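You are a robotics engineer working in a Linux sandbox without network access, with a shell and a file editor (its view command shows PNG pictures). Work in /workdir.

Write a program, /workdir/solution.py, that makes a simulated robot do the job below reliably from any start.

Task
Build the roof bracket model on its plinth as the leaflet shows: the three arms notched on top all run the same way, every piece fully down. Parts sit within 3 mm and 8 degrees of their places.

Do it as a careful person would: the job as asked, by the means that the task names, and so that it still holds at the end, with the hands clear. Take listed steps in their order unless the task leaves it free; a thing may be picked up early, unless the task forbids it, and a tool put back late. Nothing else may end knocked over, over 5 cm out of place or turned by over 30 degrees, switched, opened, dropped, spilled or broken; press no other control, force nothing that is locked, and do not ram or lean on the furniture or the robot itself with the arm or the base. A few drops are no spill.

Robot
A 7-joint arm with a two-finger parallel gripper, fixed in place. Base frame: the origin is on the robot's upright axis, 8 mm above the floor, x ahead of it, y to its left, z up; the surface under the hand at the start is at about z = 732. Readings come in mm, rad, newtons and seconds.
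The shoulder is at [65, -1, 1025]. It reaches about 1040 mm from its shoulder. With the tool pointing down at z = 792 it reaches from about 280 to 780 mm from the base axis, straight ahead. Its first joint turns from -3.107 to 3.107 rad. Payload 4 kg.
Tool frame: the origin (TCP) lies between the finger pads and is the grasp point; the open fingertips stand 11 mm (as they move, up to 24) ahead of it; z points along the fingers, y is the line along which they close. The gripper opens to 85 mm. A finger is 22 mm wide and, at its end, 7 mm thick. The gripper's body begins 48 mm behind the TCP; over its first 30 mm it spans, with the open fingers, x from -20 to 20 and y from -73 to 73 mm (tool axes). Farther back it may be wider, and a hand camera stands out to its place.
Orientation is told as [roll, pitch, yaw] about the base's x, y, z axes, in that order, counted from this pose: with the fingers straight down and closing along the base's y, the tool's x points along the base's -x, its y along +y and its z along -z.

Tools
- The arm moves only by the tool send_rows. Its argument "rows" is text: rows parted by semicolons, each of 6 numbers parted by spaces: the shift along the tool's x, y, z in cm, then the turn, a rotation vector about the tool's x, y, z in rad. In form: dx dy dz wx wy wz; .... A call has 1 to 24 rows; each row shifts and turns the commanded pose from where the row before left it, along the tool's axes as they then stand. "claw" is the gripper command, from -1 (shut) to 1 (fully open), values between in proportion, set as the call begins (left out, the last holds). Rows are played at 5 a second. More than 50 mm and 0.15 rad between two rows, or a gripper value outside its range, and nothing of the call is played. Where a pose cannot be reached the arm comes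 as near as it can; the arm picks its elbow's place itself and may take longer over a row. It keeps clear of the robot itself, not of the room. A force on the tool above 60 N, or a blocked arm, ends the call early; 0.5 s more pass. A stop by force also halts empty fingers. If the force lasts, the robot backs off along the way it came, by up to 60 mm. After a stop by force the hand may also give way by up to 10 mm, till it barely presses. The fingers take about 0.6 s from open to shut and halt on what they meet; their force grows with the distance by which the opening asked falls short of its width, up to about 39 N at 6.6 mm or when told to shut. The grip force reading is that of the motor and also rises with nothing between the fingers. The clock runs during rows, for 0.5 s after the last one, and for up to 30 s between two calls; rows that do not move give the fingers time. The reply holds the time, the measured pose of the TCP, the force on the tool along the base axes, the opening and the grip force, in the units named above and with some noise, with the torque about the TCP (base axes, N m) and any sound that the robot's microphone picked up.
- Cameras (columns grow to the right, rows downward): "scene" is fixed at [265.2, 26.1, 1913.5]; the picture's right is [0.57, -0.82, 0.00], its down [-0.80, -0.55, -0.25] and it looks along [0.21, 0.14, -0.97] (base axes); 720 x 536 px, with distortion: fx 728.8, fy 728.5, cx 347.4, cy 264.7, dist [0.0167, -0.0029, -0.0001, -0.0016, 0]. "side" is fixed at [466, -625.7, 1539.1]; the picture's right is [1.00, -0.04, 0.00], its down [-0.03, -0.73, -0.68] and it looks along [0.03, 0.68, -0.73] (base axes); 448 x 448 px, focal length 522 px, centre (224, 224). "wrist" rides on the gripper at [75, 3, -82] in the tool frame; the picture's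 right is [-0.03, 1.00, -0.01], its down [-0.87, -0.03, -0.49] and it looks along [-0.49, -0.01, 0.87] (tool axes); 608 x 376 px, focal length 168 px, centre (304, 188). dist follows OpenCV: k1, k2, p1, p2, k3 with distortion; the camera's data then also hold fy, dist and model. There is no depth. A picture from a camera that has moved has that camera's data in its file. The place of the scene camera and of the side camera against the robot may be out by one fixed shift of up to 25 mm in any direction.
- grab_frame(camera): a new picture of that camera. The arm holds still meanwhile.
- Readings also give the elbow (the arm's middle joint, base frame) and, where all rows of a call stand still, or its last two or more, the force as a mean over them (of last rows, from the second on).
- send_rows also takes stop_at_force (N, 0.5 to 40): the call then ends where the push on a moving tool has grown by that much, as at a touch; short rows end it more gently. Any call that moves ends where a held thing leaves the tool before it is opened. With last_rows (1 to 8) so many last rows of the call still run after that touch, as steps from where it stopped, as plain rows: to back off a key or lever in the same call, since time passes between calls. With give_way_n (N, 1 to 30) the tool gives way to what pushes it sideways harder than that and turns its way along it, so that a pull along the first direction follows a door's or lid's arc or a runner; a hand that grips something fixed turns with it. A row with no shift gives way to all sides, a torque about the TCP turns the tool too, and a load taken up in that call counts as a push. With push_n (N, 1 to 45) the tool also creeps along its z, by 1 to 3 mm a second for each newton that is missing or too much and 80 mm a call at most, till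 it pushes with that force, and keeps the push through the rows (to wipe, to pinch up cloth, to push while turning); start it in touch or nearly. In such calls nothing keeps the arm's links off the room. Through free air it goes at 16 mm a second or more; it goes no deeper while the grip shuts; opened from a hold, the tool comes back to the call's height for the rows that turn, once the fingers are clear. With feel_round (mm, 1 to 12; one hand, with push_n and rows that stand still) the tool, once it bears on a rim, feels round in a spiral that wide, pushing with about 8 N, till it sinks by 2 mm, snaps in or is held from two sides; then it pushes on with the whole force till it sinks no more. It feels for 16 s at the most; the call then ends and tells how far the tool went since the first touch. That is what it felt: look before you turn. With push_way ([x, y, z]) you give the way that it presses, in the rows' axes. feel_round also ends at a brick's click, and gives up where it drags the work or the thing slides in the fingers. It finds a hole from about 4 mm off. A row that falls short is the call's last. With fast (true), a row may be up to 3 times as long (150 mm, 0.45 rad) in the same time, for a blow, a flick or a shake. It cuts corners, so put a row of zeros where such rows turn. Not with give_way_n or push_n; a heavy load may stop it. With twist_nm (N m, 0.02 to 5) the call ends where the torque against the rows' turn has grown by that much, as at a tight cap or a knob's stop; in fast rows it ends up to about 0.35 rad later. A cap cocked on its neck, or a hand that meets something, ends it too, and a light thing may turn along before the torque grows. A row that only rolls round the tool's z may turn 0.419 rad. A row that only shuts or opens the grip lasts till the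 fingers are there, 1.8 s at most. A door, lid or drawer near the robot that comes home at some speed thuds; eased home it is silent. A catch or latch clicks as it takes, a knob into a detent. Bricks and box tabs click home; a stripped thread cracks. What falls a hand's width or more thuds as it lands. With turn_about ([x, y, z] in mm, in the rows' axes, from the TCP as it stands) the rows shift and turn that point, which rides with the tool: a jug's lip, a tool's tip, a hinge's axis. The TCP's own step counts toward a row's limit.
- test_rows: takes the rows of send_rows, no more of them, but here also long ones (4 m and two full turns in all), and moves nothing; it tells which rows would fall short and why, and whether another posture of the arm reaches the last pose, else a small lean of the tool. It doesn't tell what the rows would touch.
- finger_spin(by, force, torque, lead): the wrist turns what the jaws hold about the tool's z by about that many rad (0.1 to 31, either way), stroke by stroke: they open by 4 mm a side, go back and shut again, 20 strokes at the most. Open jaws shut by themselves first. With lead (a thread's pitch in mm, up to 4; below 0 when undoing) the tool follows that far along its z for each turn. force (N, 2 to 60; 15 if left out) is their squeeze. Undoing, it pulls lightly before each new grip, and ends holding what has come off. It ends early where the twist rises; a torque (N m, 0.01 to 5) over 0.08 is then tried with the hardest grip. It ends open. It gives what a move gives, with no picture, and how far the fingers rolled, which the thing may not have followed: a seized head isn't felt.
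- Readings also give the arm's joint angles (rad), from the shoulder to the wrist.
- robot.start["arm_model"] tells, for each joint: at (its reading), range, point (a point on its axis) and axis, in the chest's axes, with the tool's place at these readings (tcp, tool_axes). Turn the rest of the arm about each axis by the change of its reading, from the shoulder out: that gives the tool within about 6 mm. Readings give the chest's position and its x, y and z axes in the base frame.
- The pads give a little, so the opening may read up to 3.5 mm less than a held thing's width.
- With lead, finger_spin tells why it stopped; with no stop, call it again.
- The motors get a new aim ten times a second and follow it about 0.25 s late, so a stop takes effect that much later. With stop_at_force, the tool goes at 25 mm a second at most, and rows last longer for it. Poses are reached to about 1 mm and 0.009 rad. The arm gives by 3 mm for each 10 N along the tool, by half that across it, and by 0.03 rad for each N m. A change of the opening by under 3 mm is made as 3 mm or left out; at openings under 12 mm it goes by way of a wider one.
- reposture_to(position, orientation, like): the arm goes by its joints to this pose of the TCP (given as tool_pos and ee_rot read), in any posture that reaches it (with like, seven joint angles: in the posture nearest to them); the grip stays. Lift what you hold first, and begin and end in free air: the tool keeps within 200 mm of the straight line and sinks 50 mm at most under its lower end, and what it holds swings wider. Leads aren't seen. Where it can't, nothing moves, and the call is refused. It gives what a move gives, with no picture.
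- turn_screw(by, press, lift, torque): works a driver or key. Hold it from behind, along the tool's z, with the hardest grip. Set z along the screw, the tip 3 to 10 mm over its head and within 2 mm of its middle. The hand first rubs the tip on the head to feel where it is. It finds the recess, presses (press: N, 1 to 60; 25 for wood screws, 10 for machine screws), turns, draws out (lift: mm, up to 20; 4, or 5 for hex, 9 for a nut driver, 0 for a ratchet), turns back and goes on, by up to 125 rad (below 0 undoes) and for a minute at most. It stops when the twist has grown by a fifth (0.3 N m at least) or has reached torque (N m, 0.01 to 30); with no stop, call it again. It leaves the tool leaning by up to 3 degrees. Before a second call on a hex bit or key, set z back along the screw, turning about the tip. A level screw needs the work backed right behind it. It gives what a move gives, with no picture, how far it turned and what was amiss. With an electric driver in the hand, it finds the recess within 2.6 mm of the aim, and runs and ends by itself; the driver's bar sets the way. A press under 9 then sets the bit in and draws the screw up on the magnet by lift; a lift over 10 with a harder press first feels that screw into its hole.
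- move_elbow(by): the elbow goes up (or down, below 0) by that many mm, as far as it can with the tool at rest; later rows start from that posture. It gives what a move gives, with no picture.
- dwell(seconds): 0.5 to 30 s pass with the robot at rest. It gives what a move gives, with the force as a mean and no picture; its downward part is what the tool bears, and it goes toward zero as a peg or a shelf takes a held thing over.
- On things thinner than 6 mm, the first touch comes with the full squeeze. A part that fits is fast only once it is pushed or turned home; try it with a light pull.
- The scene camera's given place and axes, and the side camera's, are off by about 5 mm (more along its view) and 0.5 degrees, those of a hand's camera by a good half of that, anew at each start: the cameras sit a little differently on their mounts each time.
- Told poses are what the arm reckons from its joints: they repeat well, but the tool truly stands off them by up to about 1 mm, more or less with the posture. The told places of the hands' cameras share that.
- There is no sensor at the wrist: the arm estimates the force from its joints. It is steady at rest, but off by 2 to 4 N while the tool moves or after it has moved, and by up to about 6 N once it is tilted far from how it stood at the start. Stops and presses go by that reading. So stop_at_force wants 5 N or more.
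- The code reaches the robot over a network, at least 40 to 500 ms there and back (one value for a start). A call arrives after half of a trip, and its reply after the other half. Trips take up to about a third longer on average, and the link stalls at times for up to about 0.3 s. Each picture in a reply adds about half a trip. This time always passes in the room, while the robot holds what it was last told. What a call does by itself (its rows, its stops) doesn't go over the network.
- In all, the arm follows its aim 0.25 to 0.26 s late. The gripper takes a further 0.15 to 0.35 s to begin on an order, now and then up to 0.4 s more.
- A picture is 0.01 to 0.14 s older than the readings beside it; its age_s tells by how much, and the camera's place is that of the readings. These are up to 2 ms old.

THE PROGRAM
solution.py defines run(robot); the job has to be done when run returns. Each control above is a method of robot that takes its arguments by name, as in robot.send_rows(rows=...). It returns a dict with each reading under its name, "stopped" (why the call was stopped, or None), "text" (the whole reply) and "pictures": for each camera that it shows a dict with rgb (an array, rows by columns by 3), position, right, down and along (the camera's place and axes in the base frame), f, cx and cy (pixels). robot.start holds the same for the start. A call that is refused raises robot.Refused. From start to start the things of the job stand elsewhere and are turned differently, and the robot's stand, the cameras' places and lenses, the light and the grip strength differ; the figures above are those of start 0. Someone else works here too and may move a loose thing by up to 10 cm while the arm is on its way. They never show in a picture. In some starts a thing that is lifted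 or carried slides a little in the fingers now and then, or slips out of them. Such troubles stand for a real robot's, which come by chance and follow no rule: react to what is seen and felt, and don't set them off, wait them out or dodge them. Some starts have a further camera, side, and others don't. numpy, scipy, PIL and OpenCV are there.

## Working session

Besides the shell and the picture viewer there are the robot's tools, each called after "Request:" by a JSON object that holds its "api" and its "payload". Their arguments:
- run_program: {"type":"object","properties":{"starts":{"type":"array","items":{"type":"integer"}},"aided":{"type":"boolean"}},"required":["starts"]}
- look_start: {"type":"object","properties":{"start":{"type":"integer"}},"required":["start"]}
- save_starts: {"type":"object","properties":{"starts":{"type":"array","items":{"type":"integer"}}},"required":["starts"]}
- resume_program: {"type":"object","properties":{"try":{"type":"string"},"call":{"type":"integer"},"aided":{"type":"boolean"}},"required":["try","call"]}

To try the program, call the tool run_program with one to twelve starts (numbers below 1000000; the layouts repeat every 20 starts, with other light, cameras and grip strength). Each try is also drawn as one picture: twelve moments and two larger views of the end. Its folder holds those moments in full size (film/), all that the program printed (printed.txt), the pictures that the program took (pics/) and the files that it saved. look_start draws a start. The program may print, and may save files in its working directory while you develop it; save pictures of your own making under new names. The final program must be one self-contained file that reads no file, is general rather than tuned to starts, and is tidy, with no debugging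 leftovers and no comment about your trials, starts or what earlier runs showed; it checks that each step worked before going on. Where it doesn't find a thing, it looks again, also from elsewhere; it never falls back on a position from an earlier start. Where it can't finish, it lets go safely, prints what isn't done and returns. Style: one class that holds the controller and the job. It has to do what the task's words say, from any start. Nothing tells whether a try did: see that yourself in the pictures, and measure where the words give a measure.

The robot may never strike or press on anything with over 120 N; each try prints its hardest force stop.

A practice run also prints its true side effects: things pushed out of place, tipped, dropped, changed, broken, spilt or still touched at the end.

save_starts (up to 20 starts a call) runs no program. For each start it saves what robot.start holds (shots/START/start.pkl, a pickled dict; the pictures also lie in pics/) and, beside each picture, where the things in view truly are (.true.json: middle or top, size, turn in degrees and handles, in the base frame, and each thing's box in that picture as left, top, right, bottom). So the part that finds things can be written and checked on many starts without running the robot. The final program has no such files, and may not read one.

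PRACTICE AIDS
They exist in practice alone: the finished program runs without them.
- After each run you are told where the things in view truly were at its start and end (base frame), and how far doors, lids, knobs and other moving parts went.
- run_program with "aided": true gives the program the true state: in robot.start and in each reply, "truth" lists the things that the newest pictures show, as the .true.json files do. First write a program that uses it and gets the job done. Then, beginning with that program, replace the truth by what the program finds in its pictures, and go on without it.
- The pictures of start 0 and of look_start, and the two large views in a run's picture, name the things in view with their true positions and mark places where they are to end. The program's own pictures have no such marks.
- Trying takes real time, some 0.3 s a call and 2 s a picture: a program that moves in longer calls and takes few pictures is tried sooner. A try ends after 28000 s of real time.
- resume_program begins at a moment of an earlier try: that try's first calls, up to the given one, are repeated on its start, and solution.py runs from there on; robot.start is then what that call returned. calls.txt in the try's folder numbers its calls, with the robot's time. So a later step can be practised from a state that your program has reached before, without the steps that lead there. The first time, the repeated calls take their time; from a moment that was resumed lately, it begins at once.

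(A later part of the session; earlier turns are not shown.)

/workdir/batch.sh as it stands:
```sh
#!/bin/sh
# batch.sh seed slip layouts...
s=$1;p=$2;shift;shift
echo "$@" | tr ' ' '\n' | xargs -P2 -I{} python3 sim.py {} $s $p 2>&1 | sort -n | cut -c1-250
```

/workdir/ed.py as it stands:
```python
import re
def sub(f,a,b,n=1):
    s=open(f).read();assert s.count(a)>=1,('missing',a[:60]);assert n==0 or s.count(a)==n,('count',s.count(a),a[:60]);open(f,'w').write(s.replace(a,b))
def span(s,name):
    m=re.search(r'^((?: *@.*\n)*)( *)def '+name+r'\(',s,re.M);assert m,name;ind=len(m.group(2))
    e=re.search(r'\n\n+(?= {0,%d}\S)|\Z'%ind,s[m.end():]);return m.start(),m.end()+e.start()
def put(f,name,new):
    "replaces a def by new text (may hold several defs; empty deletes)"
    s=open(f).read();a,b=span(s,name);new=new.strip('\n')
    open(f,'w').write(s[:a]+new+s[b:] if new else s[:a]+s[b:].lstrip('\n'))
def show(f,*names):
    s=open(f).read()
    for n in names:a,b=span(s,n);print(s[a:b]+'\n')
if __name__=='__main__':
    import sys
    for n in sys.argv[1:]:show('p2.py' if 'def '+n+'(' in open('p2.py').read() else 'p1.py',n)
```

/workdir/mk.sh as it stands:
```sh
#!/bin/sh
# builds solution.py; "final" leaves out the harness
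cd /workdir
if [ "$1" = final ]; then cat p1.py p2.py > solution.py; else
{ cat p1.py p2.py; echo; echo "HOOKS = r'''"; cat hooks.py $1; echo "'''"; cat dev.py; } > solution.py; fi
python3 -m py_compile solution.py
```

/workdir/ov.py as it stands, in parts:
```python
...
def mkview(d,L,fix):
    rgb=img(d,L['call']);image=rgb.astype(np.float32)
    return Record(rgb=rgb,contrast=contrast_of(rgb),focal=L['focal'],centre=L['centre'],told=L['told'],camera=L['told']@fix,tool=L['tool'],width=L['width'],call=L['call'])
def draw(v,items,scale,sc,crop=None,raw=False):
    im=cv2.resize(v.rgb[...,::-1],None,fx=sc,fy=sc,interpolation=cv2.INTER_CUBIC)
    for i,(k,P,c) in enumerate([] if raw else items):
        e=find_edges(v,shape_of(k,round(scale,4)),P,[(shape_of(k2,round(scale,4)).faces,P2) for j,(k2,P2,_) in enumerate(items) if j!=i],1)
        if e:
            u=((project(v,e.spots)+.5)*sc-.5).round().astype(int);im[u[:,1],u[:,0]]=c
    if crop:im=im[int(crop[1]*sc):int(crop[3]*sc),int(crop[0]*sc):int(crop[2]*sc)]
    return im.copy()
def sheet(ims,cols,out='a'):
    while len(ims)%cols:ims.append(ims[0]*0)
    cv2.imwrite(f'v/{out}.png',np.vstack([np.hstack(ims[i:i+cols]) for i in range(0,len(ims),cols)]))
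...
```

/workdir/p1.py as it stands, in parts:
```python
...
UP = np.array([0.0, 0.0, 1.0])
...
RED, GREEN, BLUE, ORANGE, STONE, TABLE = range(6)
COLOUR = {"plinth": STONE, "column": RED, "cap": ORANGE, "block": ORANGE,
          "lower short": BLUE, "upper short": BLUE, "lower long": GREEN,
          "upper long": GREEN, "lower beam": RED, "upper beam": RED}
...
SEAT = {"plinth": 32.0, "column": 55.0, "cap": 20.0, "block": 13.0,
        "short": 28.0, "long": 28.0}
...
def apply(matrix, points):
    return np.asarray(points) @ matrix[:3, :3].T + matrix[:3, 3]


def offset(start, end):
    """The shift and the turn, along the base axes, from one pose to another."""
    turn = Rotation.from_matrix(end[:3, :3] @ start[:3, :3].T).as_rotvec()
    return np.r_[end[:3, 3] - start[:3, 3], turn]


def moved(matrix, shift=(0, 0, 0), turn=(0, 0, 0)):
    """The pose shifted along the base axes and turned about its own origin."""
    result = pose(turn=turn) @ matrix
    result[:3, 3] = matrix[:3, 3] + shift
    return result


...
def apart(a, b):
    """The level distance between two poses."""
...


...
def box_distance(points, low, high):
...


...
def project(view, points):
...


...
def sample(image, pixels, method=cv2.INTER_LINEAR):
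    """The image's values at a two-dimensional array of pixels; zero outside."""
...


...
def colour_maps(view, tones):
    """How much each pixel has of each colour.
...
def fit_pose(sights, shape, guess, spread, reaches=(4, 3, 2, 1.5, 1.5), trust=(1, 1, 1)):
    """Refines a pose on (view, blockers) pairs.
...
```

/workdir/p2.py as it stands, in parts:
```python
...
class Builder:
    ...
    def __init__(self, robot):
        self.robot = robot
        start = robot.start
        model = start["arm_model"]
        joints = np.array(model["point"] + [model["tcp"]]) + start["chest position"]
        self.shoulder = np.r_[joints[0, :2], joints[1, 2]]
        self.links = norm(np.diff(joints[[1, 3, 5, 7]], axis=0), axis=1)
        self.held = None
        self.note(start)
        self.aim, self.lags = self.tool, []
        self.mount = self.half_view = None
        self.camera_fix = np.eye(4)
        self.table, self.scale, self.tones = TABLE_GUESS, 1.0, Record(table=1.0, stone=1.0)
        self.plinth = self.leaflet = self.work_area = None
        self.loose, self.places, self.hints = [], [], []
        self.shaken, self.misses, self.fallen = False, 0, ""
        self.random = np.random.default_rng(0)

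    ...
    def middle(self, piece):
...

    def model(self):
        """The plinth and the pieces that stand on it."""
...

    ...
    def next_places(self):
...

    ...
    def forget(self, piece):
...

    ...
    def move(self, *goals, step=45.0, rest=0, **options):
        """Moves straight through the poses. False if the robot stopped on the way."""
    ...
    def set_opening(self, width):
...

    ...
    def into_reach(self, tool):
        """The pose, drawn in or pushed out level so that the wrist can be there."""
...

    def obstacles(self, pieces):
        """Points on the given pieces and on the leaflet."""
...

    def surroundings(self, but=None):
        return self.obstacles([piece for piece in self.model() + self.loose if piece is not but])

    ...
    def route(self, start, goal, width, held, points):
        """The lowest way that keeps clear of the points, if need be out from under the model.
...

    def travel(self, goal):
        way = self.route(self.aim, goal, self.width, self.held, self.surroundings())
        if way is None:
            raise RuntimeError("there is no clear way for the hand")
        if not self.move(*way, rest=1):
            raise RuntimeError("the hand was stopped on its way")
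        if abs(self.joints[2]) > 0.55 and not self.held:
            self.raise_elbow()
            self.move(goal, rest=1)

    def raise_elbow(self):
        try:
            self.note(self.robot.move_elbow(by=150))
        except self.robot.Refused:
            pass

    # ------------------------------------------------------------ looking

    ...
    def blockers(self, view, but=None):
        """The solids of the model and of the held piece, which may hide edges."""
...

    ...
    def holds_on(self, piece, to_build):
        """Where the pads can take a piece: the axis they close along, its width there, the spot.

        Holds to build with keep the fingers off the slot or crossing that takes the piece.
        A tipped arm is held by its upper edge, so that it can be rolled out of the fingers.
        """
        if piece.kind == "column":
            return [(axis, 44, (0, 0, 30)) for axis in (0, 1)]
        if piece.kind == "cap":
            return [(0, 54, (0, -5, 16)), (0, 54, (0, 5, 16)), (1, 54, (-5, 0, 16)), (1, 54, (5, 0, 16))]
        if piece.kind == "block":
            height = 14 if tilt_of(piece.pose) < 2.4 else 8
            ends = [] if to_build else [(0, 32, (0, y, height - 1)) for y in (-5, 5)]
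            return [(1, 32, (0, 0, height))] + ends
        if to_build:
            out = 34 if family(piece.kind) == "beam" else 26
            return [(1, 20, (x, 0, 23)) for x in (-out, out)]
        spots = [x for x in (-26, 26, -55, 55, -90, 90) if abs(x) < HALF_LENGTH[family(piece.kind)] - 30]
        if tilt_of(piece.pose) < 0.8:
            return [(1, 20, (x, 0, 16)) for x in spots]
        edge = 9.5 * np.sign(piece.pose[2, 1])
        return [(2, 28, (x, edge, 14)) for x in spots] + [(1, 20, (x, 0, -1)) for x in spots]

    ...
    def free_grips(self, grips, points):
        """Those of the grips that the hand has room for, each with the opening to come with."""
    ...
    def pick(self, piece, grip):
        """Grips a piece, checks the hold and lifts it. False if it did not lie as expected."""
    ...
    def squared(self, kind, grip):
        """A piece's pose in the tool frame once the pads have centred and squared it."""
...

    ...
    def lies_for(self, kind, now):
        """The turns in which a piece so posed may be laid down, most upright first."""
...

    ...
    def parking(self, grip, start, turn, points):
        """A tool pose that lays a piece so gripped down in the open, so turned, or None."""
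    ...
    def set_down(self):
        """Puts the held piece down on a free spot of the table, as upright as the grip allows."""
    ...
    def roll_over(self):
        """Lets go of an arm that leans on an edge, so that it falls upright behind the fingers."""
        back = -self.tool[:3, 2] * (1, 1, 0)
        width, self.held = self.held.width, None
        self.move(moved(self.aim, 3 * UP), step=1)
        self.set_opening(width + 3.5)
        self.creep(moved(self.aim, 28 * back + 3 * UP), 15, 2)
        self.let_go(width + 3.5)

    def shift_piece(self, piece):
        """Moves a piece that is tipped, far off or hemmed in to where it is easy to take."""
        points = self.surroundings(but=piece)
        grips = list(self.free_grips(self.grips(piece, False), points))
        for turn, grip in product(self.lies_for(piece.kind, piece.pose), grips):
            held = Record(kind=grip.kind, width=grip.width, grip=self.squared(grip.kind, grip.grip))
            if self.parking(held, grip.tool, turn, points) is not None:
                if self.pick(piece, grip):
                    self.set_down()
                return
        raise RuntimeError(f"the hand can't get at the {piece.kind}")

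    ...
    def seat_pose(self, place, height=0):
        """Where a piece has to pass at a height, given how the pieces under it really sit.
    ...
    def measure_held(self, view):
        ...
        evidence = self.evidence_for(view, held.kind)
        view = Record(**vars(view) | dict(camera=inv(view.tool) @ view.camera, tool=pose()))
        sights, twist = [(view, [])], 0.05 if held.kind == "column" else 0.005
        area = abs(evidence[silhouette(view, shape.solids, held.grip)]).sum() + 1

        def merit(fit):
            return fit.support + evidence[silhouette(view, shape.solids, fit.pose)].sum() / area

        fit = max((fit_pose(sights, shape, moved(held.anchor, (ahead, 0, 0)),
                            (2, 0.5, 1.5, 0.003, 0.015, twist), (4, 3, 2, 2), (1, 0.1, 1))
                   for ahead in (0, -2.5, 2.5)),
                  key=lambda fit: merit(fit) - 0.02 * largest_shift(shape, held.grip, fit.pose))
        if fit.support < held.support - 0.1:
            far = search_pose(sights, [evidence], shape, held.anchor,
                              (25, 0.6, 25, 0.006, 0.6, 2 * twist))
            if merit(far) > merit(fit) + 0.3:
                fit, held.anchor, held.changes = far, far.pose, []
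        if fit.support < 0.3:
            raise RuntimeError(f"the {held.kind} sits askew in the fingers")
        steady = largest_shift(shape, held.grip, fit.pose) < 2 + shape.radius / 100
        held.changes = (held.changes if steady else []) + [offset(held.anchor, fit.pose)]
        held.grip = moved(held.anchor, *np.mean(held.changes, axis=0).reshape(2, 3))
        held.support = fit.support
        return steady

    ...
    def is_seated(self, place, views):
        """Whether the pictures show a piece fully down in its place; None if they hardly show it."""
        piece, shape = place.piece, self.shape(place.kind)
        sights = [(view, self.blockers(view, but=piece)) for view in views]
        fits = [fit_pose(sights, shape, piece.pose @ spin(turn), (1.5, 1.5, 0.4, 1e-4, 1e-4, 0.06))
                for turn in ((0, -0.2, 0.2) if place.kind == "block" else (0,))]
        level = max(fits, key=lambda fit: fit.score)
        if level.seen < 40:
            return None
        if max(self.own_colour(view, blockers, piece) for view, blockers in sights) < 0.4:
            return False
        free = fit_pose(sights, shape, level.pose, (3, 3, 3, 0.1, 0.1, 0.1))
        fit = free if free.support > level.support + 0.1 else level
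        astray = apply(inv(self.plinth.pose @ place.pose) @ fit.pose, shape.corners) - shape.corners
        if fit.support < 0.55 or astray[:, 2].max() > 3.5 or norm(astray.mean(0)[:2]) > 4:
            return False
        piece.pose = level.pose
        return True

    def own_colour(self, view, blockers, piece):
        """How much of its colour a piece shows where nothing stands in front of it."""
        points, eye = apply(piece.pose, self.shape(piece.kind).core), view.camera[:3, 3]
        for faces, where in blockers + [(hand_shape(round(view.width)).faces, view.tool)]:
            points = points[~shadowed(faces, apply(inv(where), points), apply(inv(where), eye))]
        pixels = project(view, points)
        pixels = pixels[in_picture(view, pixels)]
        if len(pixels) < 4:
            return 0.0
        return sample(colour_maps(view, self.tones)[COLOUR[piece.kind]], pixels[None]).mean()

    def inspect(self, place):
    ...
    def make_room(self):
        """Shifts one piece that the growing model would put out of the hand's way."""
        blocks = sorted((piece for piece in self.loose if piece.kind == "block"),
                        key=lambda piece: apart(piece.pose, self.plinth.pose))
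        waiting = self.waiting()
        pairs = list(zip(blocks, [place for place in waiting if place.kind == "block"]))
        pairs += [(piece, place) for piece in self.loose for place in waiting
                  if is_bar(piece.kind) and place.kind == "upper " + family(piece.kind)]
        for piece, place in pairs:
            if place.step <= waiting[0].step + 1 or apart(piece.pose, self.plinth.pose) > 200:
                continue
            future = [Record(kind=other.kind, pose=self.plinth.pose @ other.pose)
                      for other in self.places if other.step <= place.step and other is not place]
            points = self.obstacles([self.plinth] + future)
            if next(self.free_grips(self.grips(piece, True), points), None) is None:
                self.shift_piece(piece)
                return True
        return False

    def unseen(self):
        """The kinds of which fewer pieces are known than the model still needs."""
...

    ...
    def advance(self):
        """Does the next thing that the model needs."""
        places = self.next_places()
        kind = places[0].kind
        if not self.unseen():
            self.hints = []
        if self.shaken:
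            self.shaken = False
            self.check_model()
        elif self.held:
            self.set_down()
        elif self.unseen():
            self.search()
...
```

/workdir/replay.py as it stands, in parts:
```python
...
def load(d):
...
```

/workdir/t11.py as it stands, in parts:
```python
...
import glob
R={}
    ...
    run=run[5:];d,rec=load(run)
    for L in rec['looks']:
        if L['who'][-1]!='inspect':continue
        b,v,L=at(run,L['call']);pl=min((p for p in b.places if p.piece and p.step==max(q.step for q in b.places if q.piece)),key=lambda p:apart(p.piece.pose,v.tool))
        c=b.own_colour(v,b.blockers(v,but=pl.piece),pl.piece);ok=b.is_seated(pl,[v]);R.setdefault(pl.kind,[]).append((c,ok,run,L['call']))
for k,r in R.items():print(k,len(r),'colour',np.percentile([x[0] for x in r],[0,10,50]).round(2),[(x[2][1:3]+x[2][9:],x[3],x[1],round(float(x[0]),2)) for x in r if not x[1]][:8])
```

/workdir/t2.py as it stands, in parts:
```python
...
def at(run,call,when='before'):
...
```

View /workdir/runs/021_start3/film.png

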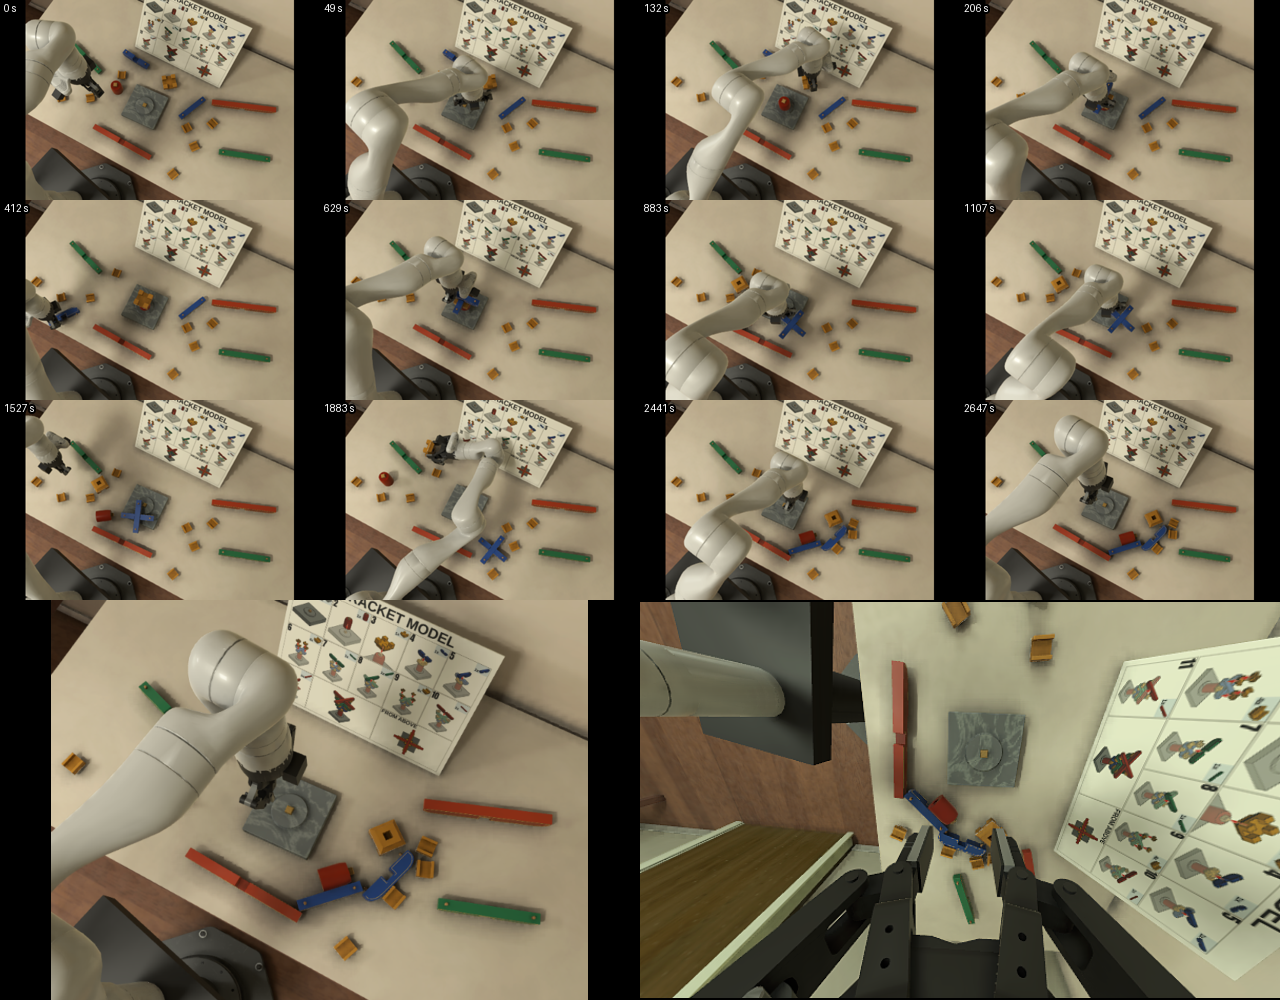

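```bash
cd /workdir && python3 - <<'EOF'
from ov import *
d,rec=load('021_start3')
for a,b in ((210,219),(235,241),(257,263)):
  for c in range(a,b):
    n,k,r=rec['calls'][c-1]
    if n!='send_rows':continue
    t=[t for t in r.get('truth',[]) if t['name']=='lower short arm']
    print(c,len(k['rows'].split(';')),'claw' if 'claw' in k else '',r['tool_pos'],r['grip_width'],r['wrist_force'],'S' if r['stopped'] else '',t and (t[0]['centre'],t[0]['tilt']))
  print()
print(rec['looks'][-1]['after']['table'],rec['looks'][-1]['after']['scale'])
ims=[]
for run,c in (('020_start6',178),('020_start6',215),('020_start6',412),('020_start9',176),('020_start9',240),('016_start2',619)):
    d,rec=load(run);L=min(rec['looks'],key=lambda L:abs(L['call']-c));S=L['after'];v=mkview(d,L,S['fix'])
    p=min([p for p in S['model'] if p['kind']=='block'],key=lambda p:apart(p['pose'],v.tool));u=project(v,apply(p['pose'],12*UP)).astype(int)
    ims.append(draw(v,[(p['kind'],p['pose'],(255,0,255))],S['scale'],3,(u[0]-40,u[1]-40,u[0]+40,u[1]+40)))
sheet(ims,6)
EOF
```

```text
210 21  [496.4, -359.4, 831.2] 30.0 [0.4, 0.6, -0.9]  ([494.0, -322.0, 821.0], 32)
211 7  [495.0, -359.7, 789.4] 30.0 [1.9, -0.9, 0.5]  ([493.0, -323.0, 779.0], 32)
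212 13  [494.9, -360.1, 781.5] 30.0 [-0.2, -0.7, -0.3] S ([493.0, -323.0, 771.0], 31)
213 4  [494.9, -360.2, 784.4] 30.0 [0.7, -0.9, -1.7]  ([493.0, -323.0, 774.0], 32)
214 1 claw [495.0, -360.2, 784.6] 34.0 [1.3, 0.0, -0.1]  ([501.0, -316.0, 760.0], 90)
215 13  [477.5, -377.4, 786.9] 34.0 [1.4, -0.2, -0.4]  ([501.0, -316.0, 760.0], 90)
216 1 claw [477.7, -377.2, 787.0] 34.0 [1.2, -0.2, -0.5]  ([501.0, -316.0, 760.0], 90)
217 3  [461.7, -392.1, 800.5] 34.0 [-0.2, 0.4, -2.2]  ([501.0, -316.0, 760.0], 90)
218 1  [462.2, -391.4, 834.8] 34.0 [1.1, -0.6, -1.0]  ([501.0, -316.0, 760.0], 90)

235 8  [456.7, -319.8, 789.6] 30.3 [-0.1, -0.9, -1.8]  ([493.0, -322.0, 779.0], 32)
236 13  [456.1, -320.2, 781.2] 30.0 [0.5, -1.2, 0.3] S ([493.0, -323.0, 771.0], 32)
237 4  [455.7, -320.6, 784.0] 30.0 [1.4, -0.6, -2.2]  ([492.0, -323.0, 774.0], 32)
238 1 claw [455.7, -320.5, 783.8] 34.0 [1.5, -0.6, -1.6]  ([497.0, -318.0, 760.0], 90)
239 12  [439.4, -336.1, 786.9] 34.0 [2.5, 0.4, -1.7]  ([497.0, -318.0, 760.0], 90)
240 1 claw [439.6, -336.0, 787.0] 34.0 [2.6, 0.4, -1.7]  ([497.0, -318.0, 760.0], 90)

257 8  [494.4, -359.4, 789.8] 30.0 [-0.3, 1.3, -0.3]  ([493.0, -323.0, 779.0], 31)
258 13  [494.8, -359.5, 781.3] 30.0 [-1.1, 0.3, 4.1]  ([493.0, -323.0, 771.0], 31)
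259 4  [494.9, -359.4, 781.4] 30.0 [0.6, -0.2, 0.0]  ([493.0, -323.0, 771.0], 31)
260 1 claw [495.0, -359.5, 782.1] 34.0 [1.2, 2.3, 0.7]  ([492.0, -324.0, 771.0], 29)
261 13  [476.8, -377.2, 782.4] 34.0 [0.0, 0.8, 0.2]  ([484.0, -332.0, 768.0], 0)
262 1 claw [476.9, -377.1, 782.4] 34.0 [-0.3, 1.0, -0.3]  ([484.0, -332.0, 768.0], 0)

749.5949234315509 1.0688491370278206
```

View /workdir/v/a.png

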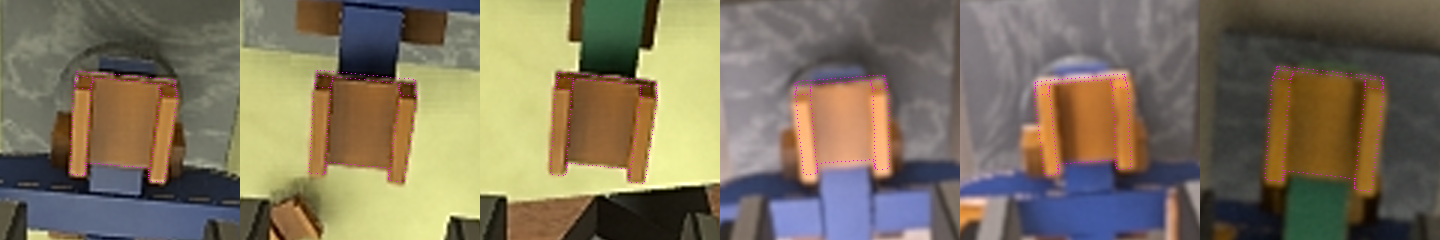

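```bash
cd /workdir && python3 - <<'EOF'
from ed import *
f='p2.py'
sub(f,"        self.move(moved(self.aim, 3 * UP), step=1)\n        self.set_opening(width + 3.5)","        self.set_opening(width + 3.5)")
sub(f,'''        return sample(colour_maps(view, self.tones)[COLOUR[piece.kind]], pixels[None]).mean()
''','''        alike = [RED, ORANGE] if COLOUR[piece.kind] in (RED, ORANGE) else [COLOUR[piece.kind]]
        return sample(colour_maps(view, self.tones)[alike].max(0), pixels[None]).mean()
''')
sub(f,"if fit.support < 0.55 or astray","if fit.support < 0.48 or astray")
sub(f,'''        fit = max((fit_pose(sights, shape, moved(held.anchor, (ahead, 0, 0)),
                            (2, 0.5, 1.5, 0.003, 0.015, twist), (4, 3, 2, 2), (1, 0.1, 1))
                   for ahead in (0, -2.5, 2.5)),
''','''        starts = [offset(held.anchor, held.grip)[0]] if held.changes else [0, -2.5, 2.5]
        fit = max((fit_pose(sights, shape, moved(held.anchor, (ahead, 0, 0)),
                            (1.5, 0.5, 1.5, 0.003, 0.015, twist), (4, 3, 2, 2), (1, 0.1, 1))
                   for ahead in starts),
''')
sub(f,"np.mean(held.changes, axis=0)","np.median(held.changes, axis=0)")
put(f,'surroundings','''
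    def planned(self, step):
        """The pieces of the model up to a step, as the leaflet has them."""
        return [Record(kind=place.kind, pose=self.plinth.pose @ place.pose, place=place)
                for place in self.places if place.step <= step]

    def surroundings(self, but=None):
        """What to keep clear of; a missing piece may lie anywhere on the model."""
        pieces = [piece for piece in self.model() + self.loose if piece is not but]
        return self.obstacles(pieces + (self.planned(self.top_step + 2) if self.unseen() else []))
''')
sub(f,'''            future = [Record(kind=other.kind, pose=self.plinth.pose @ other.pose)
                      for other in self.places if other.step <= place.step and other is not place]
''','''            future = [other for other in self.planned(place.step) if other.place is not place]
''')
sub(f,'self.shaken, self.misses, self.fallen = False, 0, ""','self.shaken, self.misses, self.fallen, self.top_step = False, 0, "", 0')
sub(f,'''        kind = places[0].kind
''','''        kind, self.top_step = places[0].kind, max(self.top_step, places[0].step)
''')
sub(f,"return [(1, 20, (x, 0, 16)) for x in spots]","return [(1, 20, (x, 0, z)) for x in spots for z in (16, 23)]")
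put(f,'shift_piece','''
    def shifting_grip(self, piece):
        """A grip with which a piece can be laid in the open, as upright as may be, or None."""
        points = self.surroundings(but=piece)
        grips = list(self.free_grips(self.grips(piece, False), points))
        for turn, grip in product(self.lies_for(piece.kind, piece.pose), grips):
            held = Record(kind=grip.kind, width=grip.width, grip=self.squared(grip.kind, grip.grip))
            if self.parking(held, grip.tool, turn, points) is not None:
                return grip
        return None

    def shift_piece(self, piece):
        """Moves a piece that is tipped or far off into the open, or else one that hems it in."""
        shape = self.shape(piece.kind)

        def gap(other):
            skin = apply(inv(piece.pose) @ other.pose, self.shape(other.kind).skin)
            return box_distance(skin, shape.low, shape.high) - (other is piece)

        for other in sorted(self.loose, key=gap):
            if gap(other) < 28 and (grip := self.shifting_grip(other)):
                if self.pick(other, grip):
                    self.set_down()
                return
        self.forget(piece)
        self.hints.append(self.middle(piece))
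        raise RuntimeError(f"the hand can't get at the {piece.kind}")
''')
sub('t11.py',"for k,r in R.items():","""    for L in rec['looks']:
        if L['who'][-1]!='look_past':continue
        b,v,L=at(run,L['call'])
        for pl in b.next_places():
            pl.piece=Record(kind=pl.kind,pose=b.seat_pose(pl))
            if b.is_seated(pl,[v]):print('FALSE SEAT',run,L['call'],pl.kind)
            pl.piece=None
for k,r in R.items():""")
EOF
grep -n "self.forget" p2.py; time python3 t11.py 020 016
```

```text
718:        self.forget(piece)
732:        self.forget(piece)
874:        self.forget(piece)
1253:                self.forget(piece)
FALSE SEAT 020_start5 514 upper beam
column 11 colour [0.67 0.79 0.93] []
cap 11 colour [0.88 0.99 1.  ] []
lower short 11 colour [0.95 0.95 0.96] []
upper short 11 colour [0.96 0.96 0.96] []
block 90 colour [0.81 0.99 1.  ] [('162', 619, False, 1.0), ('209', 176, False, 0.99), ('209', 240, False, 1.0), ('209', 364, False, 1.0), ('209', 442, False, 1.0)]
lower long 11 colour [0.4  0.97 0.98] []
upper long 11 colour [0.98 0.98 0.98] []
lower beam 11 colour [1. 1. 1.] []
upper beam 8 colour [1. 1. 1.] []
real	2m31.563s
user	2m58.096s
sys	0m0.451s
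```

```bash
cd /workdir && python3 - <<'EOF'
from ed import *
f='p2.py'
put(f,'travel','''
    def travel(self, goal):
        """Takes the hand to a pose by a clear way, if need be first up from where it is."""
        hand, points = (self.width, self.held), self.surroundings()
        legs = [self.route(self.aim, goal, *hand, points)]
        if not all(legs):
            above = self.into_reach(moved(self.aim, max(0, self.table + 300 - self.aim[2, 3]) * UP))
            legs = [self.route(self.aim, above, *hand, self.obstacles(self.model() + self.loose)),
                    self.route(above, goal, *hand, points)]
        if not all(legs):
            raise RuntimeError("there is no clear way for the hand")
        if not self.move(*sum(legs, []), rest=1):
            raise RuntimeError("the hand was stopped on its way")
        if abs(self.joints[2]) > 0.55 and not self.held:
            self.raise_elbow()
            self.move(goal, rest=1)
''')
EOF
python3 - <<'EOF'
from t2 import *
for run,c in (('016_start2',619),('020_start9',176),('020_start9',240),('020_start9',364),('020_start9',442)):
    b,v,L=at(run,c);pl=min((p for p in b.places if p.piece and p.kind=='block'),key=lambda p:norm((p.piece.pose-v.tool)[:3,3]))
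    S=[(v,b.blockers(v,but=pl.piece))];sh=b.shape('block');l=fit_pose(S,sh,pl.piece.pose,(1.5,1.5,.4,1e-4,1e-4,.06));f=fit_pose(S,sh,l.pose,(3,3,3,.1,.1,.1))
    print(round(l.support,2),round(f.support,2),(offset(l.pose,f.pose)*(1,1,1,57,57,57)).round(1))
EOF
```

```text
0.67 0.8 [ 0.6 -1.4  3.5 -0.4 -0.7 -0.6]
0.64 0.81 [ 0.9 -0.7  3.8  0.3  0.6 -0. ]
0.7 0.83 [ 0.7  1.3  3.2 -1.3  0.5  1.7]
0.67 0.78 [ 1.2 -0.6  3.6  0.   0.  -1.3]
0.63 0.76 [ 0.5  0.6  3.1 -1.8 -0.3 -0. ]
```

```bash
cd /workdir && sed -i 's/free.support > level.support + 0.1 else/free.support > level.support + 0.2 else/' p2.py && ./mk.sh && ./batch.sh 1 0.15 0 3; python3 score.py s01_start0;python3 score.py s01_start3
```

```text
0 1 built 16 calls 614 slip block 1.1@314 slip block 3.1@334 slip block 1.1@378
3 1 built 16 calls 690 slip block 1.1@153 slip block 3.1@201 slip  long 0.0@392 slip block 1.6@528 slip  beam 1.6@597
s01_start0 t857 c614 n16 OK  xy 0.1(cap) z -0.2 yaw 1.3(block) tilt 0 top 0.0/-0.1 | not picked4 shift_piece 9 slips3 
s01_start3 t998 c690 n16 OK  xy 0.2(block) z -0.1 yaw 1.2(block) tilt 0 top 0.1/-0.0 | square_block1 not picked1 shift_piece 7 search3 slips5 ["camera can't get a view of a piece"]
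```

Request:
{"api": "run_program", "payload": {"starts": [3,8,10], "aided": true}}

```text
start 3: the program ran to its end; ended at 892 s after 516 calls; force stops 0; side effects: none; picture: runs/022_start3/film.png
truly, at the start (base frame, mm): stone plinth middle [541.0, 26.0, 772.0], turned -165.0 degrees; model column middle [526.0, 170.0, 784.0], turned 37.0 degrees; large cap block middle [691.0, 15.0, 766.0], turned -131.0 degrees; lower short arm middle [681.0, 197.0, 768.0], turned -85.0 degrees; upper short arm middle [661.0, -133.0, 768.0], turned 168.0 degrees; small bearing block middle [344.0, 329.0, 761.0], turned -125.0 degrees; small bearing block middle [325.0, 463.0, 761.0], turned 1.0 degrees; small bearing block middle [586.0, 198.0, 761.0], turned 36.0 degrees; small bearing block middle [421.0, 231.0, 761.0], turned -39.0 degrees; lower long arm middle [545.0, 376.0, 768.0], turned -97.0 degrees; upper long arm middle [637.0, -414.0, 768.0], turned -59.0 degrees; small bearing block middle [581.0, -167.0, 761.0], turned -114.0 degrees; small bearing block middle [662.0, -238.0, 761.0], turned -98.0 degrees; small bearing block middle [540.0, -238.0, 761.0], turned 153.0 degrees; small bearing block middle [400.0, -239.0, 761.0], turned -11.0 degrees; lower roof beam middle [367.0, 0.0, 764.0], turned 101.0 degrees
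truly, at the end (base frame, mm): stone plinth middle [541.0, 26.0, 772.0], turned -165.0 degrees; model column middle [542.0, 26.0, 819.0], turned 15.0 degrees; large cap block middle [542.0, 26.0, 860.0], turned -75.0 degrees; lower short arm middle [543.0, 26.0, 883.0], turned -165.0 degrees; upper short arm middle [542.0, 26.0, 883.0], turned 105.0 degrees; small bearing block middle [564.0, -57.0, 950.0], turned 105.0 degrees; small bearing block middle [520.0, 110.0, 950.0], turned -75.0 degrees; small bearing block middle [592.0, 40.0, 906.0], turned 15.0 degrees; small bearing block middle [555.0, -23.0, 906.0], turned -75.0 degrees; lower long arm middle [542.0, 26.0, 927.0], turned -165.0 degrees; upper long arm middle [542.0, 26.0, 927.0], turned -75.0 degrees; small bearing block middle [493.0, 13.0, 906.0], turned -165.0 degrees; small bearing block middle [625.0, 48.0, 950.0], turned 15.0 degrees; small bearing block middle [529.0, 76.0, 906.0], turned 105.0 degrees; small bearing block middle [459.0, 5.0, 950.0], turned 14.0 degrees; lower roof beam middle [542.0, 26.0, 967.0], turned -165.0 degrees
The model is built.

start 8: the program ran to its end; ended at 751 s after 541 calls; force stops 0; side effects: none; picture: runs/022_start8/film.png
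truly, at the start (base frame, mm): stone plinth middle [382.0, 365.0, 760.0], turned -68.0 degrees; model column middle [315.0, 188.0, 771.0], turned -177.0 degrees; large cap block middle [385.0, 213.0, 756.0], turned 26.0 degrees; lower short arm middle [508.0, 461.0, 757.0], turned -78.0 degrees; upper short arm middle [634.0, 78.0, 757.0], turned 139.0 degrees; small bearing block middle [172.0, 502.0, 751.0], turned 165.0 degrees; small bearing block middle [476.0, 575.0, 751.0], turned 105.0 degrees; small bearing block middle [99.0, 645.0, 751.0], turned 165.0 degrees; small bearing block middle [356.0, 600.0, 751.0], turned 118.0 degrees; lower long arm middle [417.0, 36.0, 757.0], turned -46.0 degrees; upper long arm middle [137.0, 722.0, 757.0], turned -79.0 degrees; small bearing block middle [518.0, -4.0, 751.0], turned -82.0 degrees; small bearing block middle [612.0, 325.0, 751.0], turned -168.0 degrees; small bearing block middle [517.0, 242.0, 751.0], turned -44.0 degrees; small bearing block middle [467.0, 279.0, 751.0], turned -95.0 degrees; lower roof beam middle [800.0, 163.0, 754.0], turned 91.0 degrees
truly, at the end (base frame, mm): stone plinth middle [382.0, 365.0, 760.0], turned -68.0 degrees; model column middle [382.0, 365.0, 801.0], turned -158.0 degrees; large cap block middle [382.0, 365.0, 837.0], turned 22.0 degrees; lower short arm middle [382.0, 365.0, 858.0], turned -158.0 degrees; upper short arm middle [382.0, 365.0, 858.0], turned -68.0 degrees; small bearing block middle [312.0, 336.0, 916.0], turned 22.0 degrees; small bearing block middle [365.0, 407.0, 878.0], turned 112.0 degrees; small bearing block middle [411.0, 295.0, 916.0], turned 112.0 degrees; small bearing block middle [452.0, 394.0, 916.0], turned 22.0 degrees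; lower long arm middle [382.0, 365.0, 896.0], turned 22.0 degrees; upper long arm middle [382.0, 365.0, 896.0], turned -68.0 degrees; small bearing block middle [354.0, 435.0, 916.0], turned 112.0 degrees; small bearing block middle [399.0, 323.0, 878.0], turned -67.0 degrees; small bearing block middle [340.0, 348.0, 878.0], turned 23.0 degrees; small bearing block middle [424.0, 382.0, 878.0], turned 22.0 degrees; lower roof beam middle [382.0, 365.0, 931.0], turned 22.0 degrees
The model is built.

start 10: the program ran to its end; ended at 841 s after 562 calls; force stops 0; side effects: none; picture: runs/022_start10/film.png
truly, at the start (base frame, mm): stone plinth middle [364.0, 399.0, 758.0], turned -129.0 degrees; model column middle [345.0, 201.0, 770.0], turned -53.0 degrees; large cap block middle [633.0, 308.0, 753.0], turned 26.0 degrees; lower short arm middle [576.0, 163.0, 754.0], turned 98.0 degrees; upper short arm middle [708.0, 364.0, 754.0], turned 122.0 degrees; small bearing block middle [209.0, 293.0, 748.0], turned -3.0 degrees; small bearing block middle [367.0, 657.0, 748.0], turned 51.0 degrees; small bearing block middle [137.0, 574.0, 748.0], turned 144.0 degrees; small bearing block middle [351.0, 588.0, 748.0], turned -179.0 degrees; lower long arm middle [7.0, 535.0, 754.0], turned 58.0 degrees; upper long arm middle [87.0, 448.0, 754.0], turned -114.0 degrees; small bearing block middle [820.0, 71.0, 748.0], turned 152.0 degrees; small bearing block middle [770.0, 88.0, 748.0], turned 77.0 degrees; small bearing block middle [696.0, 150.0, 748.0], turned 32.0 degrees; small bearing block middle [477.0, 39.0, 748.0], turned -148.0 degrees; lower roof beam middle [230.0, 446.0, 751.0], turned 52.0 degrees
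truly, at the end (base frame, mm): stone plinth middle [364.0, 399.0, 758.0], turned -129.0 degrees; model column middle [365.0, 399.0, 804.0], turned -38.0 degrees; large cap block middle [365.0, 399.0, 844.0], turned 51.0 degrees; lower short arm middle [366.0, 400.0, 866.0], turned 52.0 degrees; upper short arm middle [365.0, 400.0, 866.0], turned -39.0 degrees; small bearing block middle [397.0, 439.0, 889.0], turned 51.0 degrees; small bearing block middle [326.0, 431.0, 889.0], turned 142.0 degrees; small bearing block middle [404.0, 368.0, 889.0], turned -39.0 degrees; small bearing block middle [334.0, 360.0, 889.0], turned -129.0 degrees; lower long arm middle [365.0, 400.0, 909.0], turned 51.0 degrees; upper long arm middle [365.0, 399.0, 909.0], turned -39.0 degrees; small bearing block middle [430.0, 347.0, 932.0], turned 141.0 degrees; small bearing block middle [300.0, 451.0, 932.0], turned 141.0 degrees; small bearing block middle [313.0, 334.0, 932.0], turned 52.0 degrees; small bearing block middle [417.0, 465.0, 932.0], turned -128.0 degrees; lower roof beam middle [364.0, 399.0, 948.0], turned -128.0 degrees
The model is built.
```

```bash
cd /workdir && python3 score.py 022; grep -B3 -A2 "get a view" runs/s01_start3/log.txt | cut -c1-120 | head -12
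```

```text
022_start3 t892 c516 n16 OK  xy 1.9(block) z 0.7 yaw 0.8(block) tilt 0 top 0.9/0.1 | SLID3 CATCH2  
022_start8 t751 c541 n16 OK  xy 1.1(block) z -0.7 yaw 0.6(block) tilt 0 top 0.3/0.1 | SLID1 shift_piece 1  
022_start10 t841 c562 n16 OK  xy 1.9(lower short) z 1.0 yaw 0.7(block) tilt 0 top 0.5/0.2 | SLID1 not picked1 shift_piece 3  
[157 209s]  look_at [541.   26.  883.4] 220 list2
[159 214s] search
[159 214s]  look_at [531.1  23.4 769. ] 190 list0
[159 214s]   !! look_at the camera can't get a view of a piece
[159 214s]  !! search the camera can't get a view of a piece
[159 214s] check_model
[159 214s]  look_at [541.   26.  883.4] 220 list0
```

```bash
cd /workdir; cp p1.py /tmp/p1_022.py; cp p2.py /tmp/p2_022.py; grep -h "SLID\|CATCH" runs/022*/log.txt | cut -c1-120; grep -h "entered\|home True [lu]" runs/022*/log.txt | sed 's/.*s\] *//; s/home True//; s/entered/E/; s/push//; s/ower//; s/pper//; s/\[.*//' | tr '\n' ';'
```

```text
[379 559s]   SLID [1.44 0.13 1.72 | -0.02 0.44 -0.05] T[small beari [0.8, 1.3, 1.1] y0.0 t1]
[87 162s]  CATCH  cap
[204 354s]  SLID [-3.27 0.03 -2.16 | -0.00 -0.29 -0.00] T[small beari [-0.8, -2.1, -2.6] y0.4 t0]
[206 359s]   SLID [1.37 0.03 1.67 | -0.01 0.48 -0.06] T[small beari [-0.8, 0.1, -0.4] y-0.5 t0]
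[210 363s]   SLID [1.86 -0.05 1.52 | 0.02 0.15 0.06] T[small beari [0.7, 1.1, 0.9] y-0.5 t0]
[481 828s]  CATCH  lower beam
[261 364s]   SLID [-1.69 0.07 -1.74 | 0.00 -0.68 0.01] T[small beari [0.5, -0.6, -1.4] y0.0 t0]
 l short  1.3; u short  1.4;E l long  0.6 ; l long  0.5;E u long  0.0 ; u long  1.1;E l beam  -0.4 ; l beam  -1.7;E u beam  0.1 ; u beam  -1.1; l short  0.6; u short  1.6;E l long  -0.7 ; l long  0.4;E u long  -0.8 ; u long  -1.1;E l beam  -3.0 ; l beam  -1.6;E u beam  -1.6 ; u beam  -1.6; l short  0.1; u short  -0.2;E l long  0.7 ; l long  1.2;E u long  1.8 ; u long  2.1;E l beam  -0.5 ; l beam  -1.2;E u beam  -0.1 ; u beam  0.0;
```

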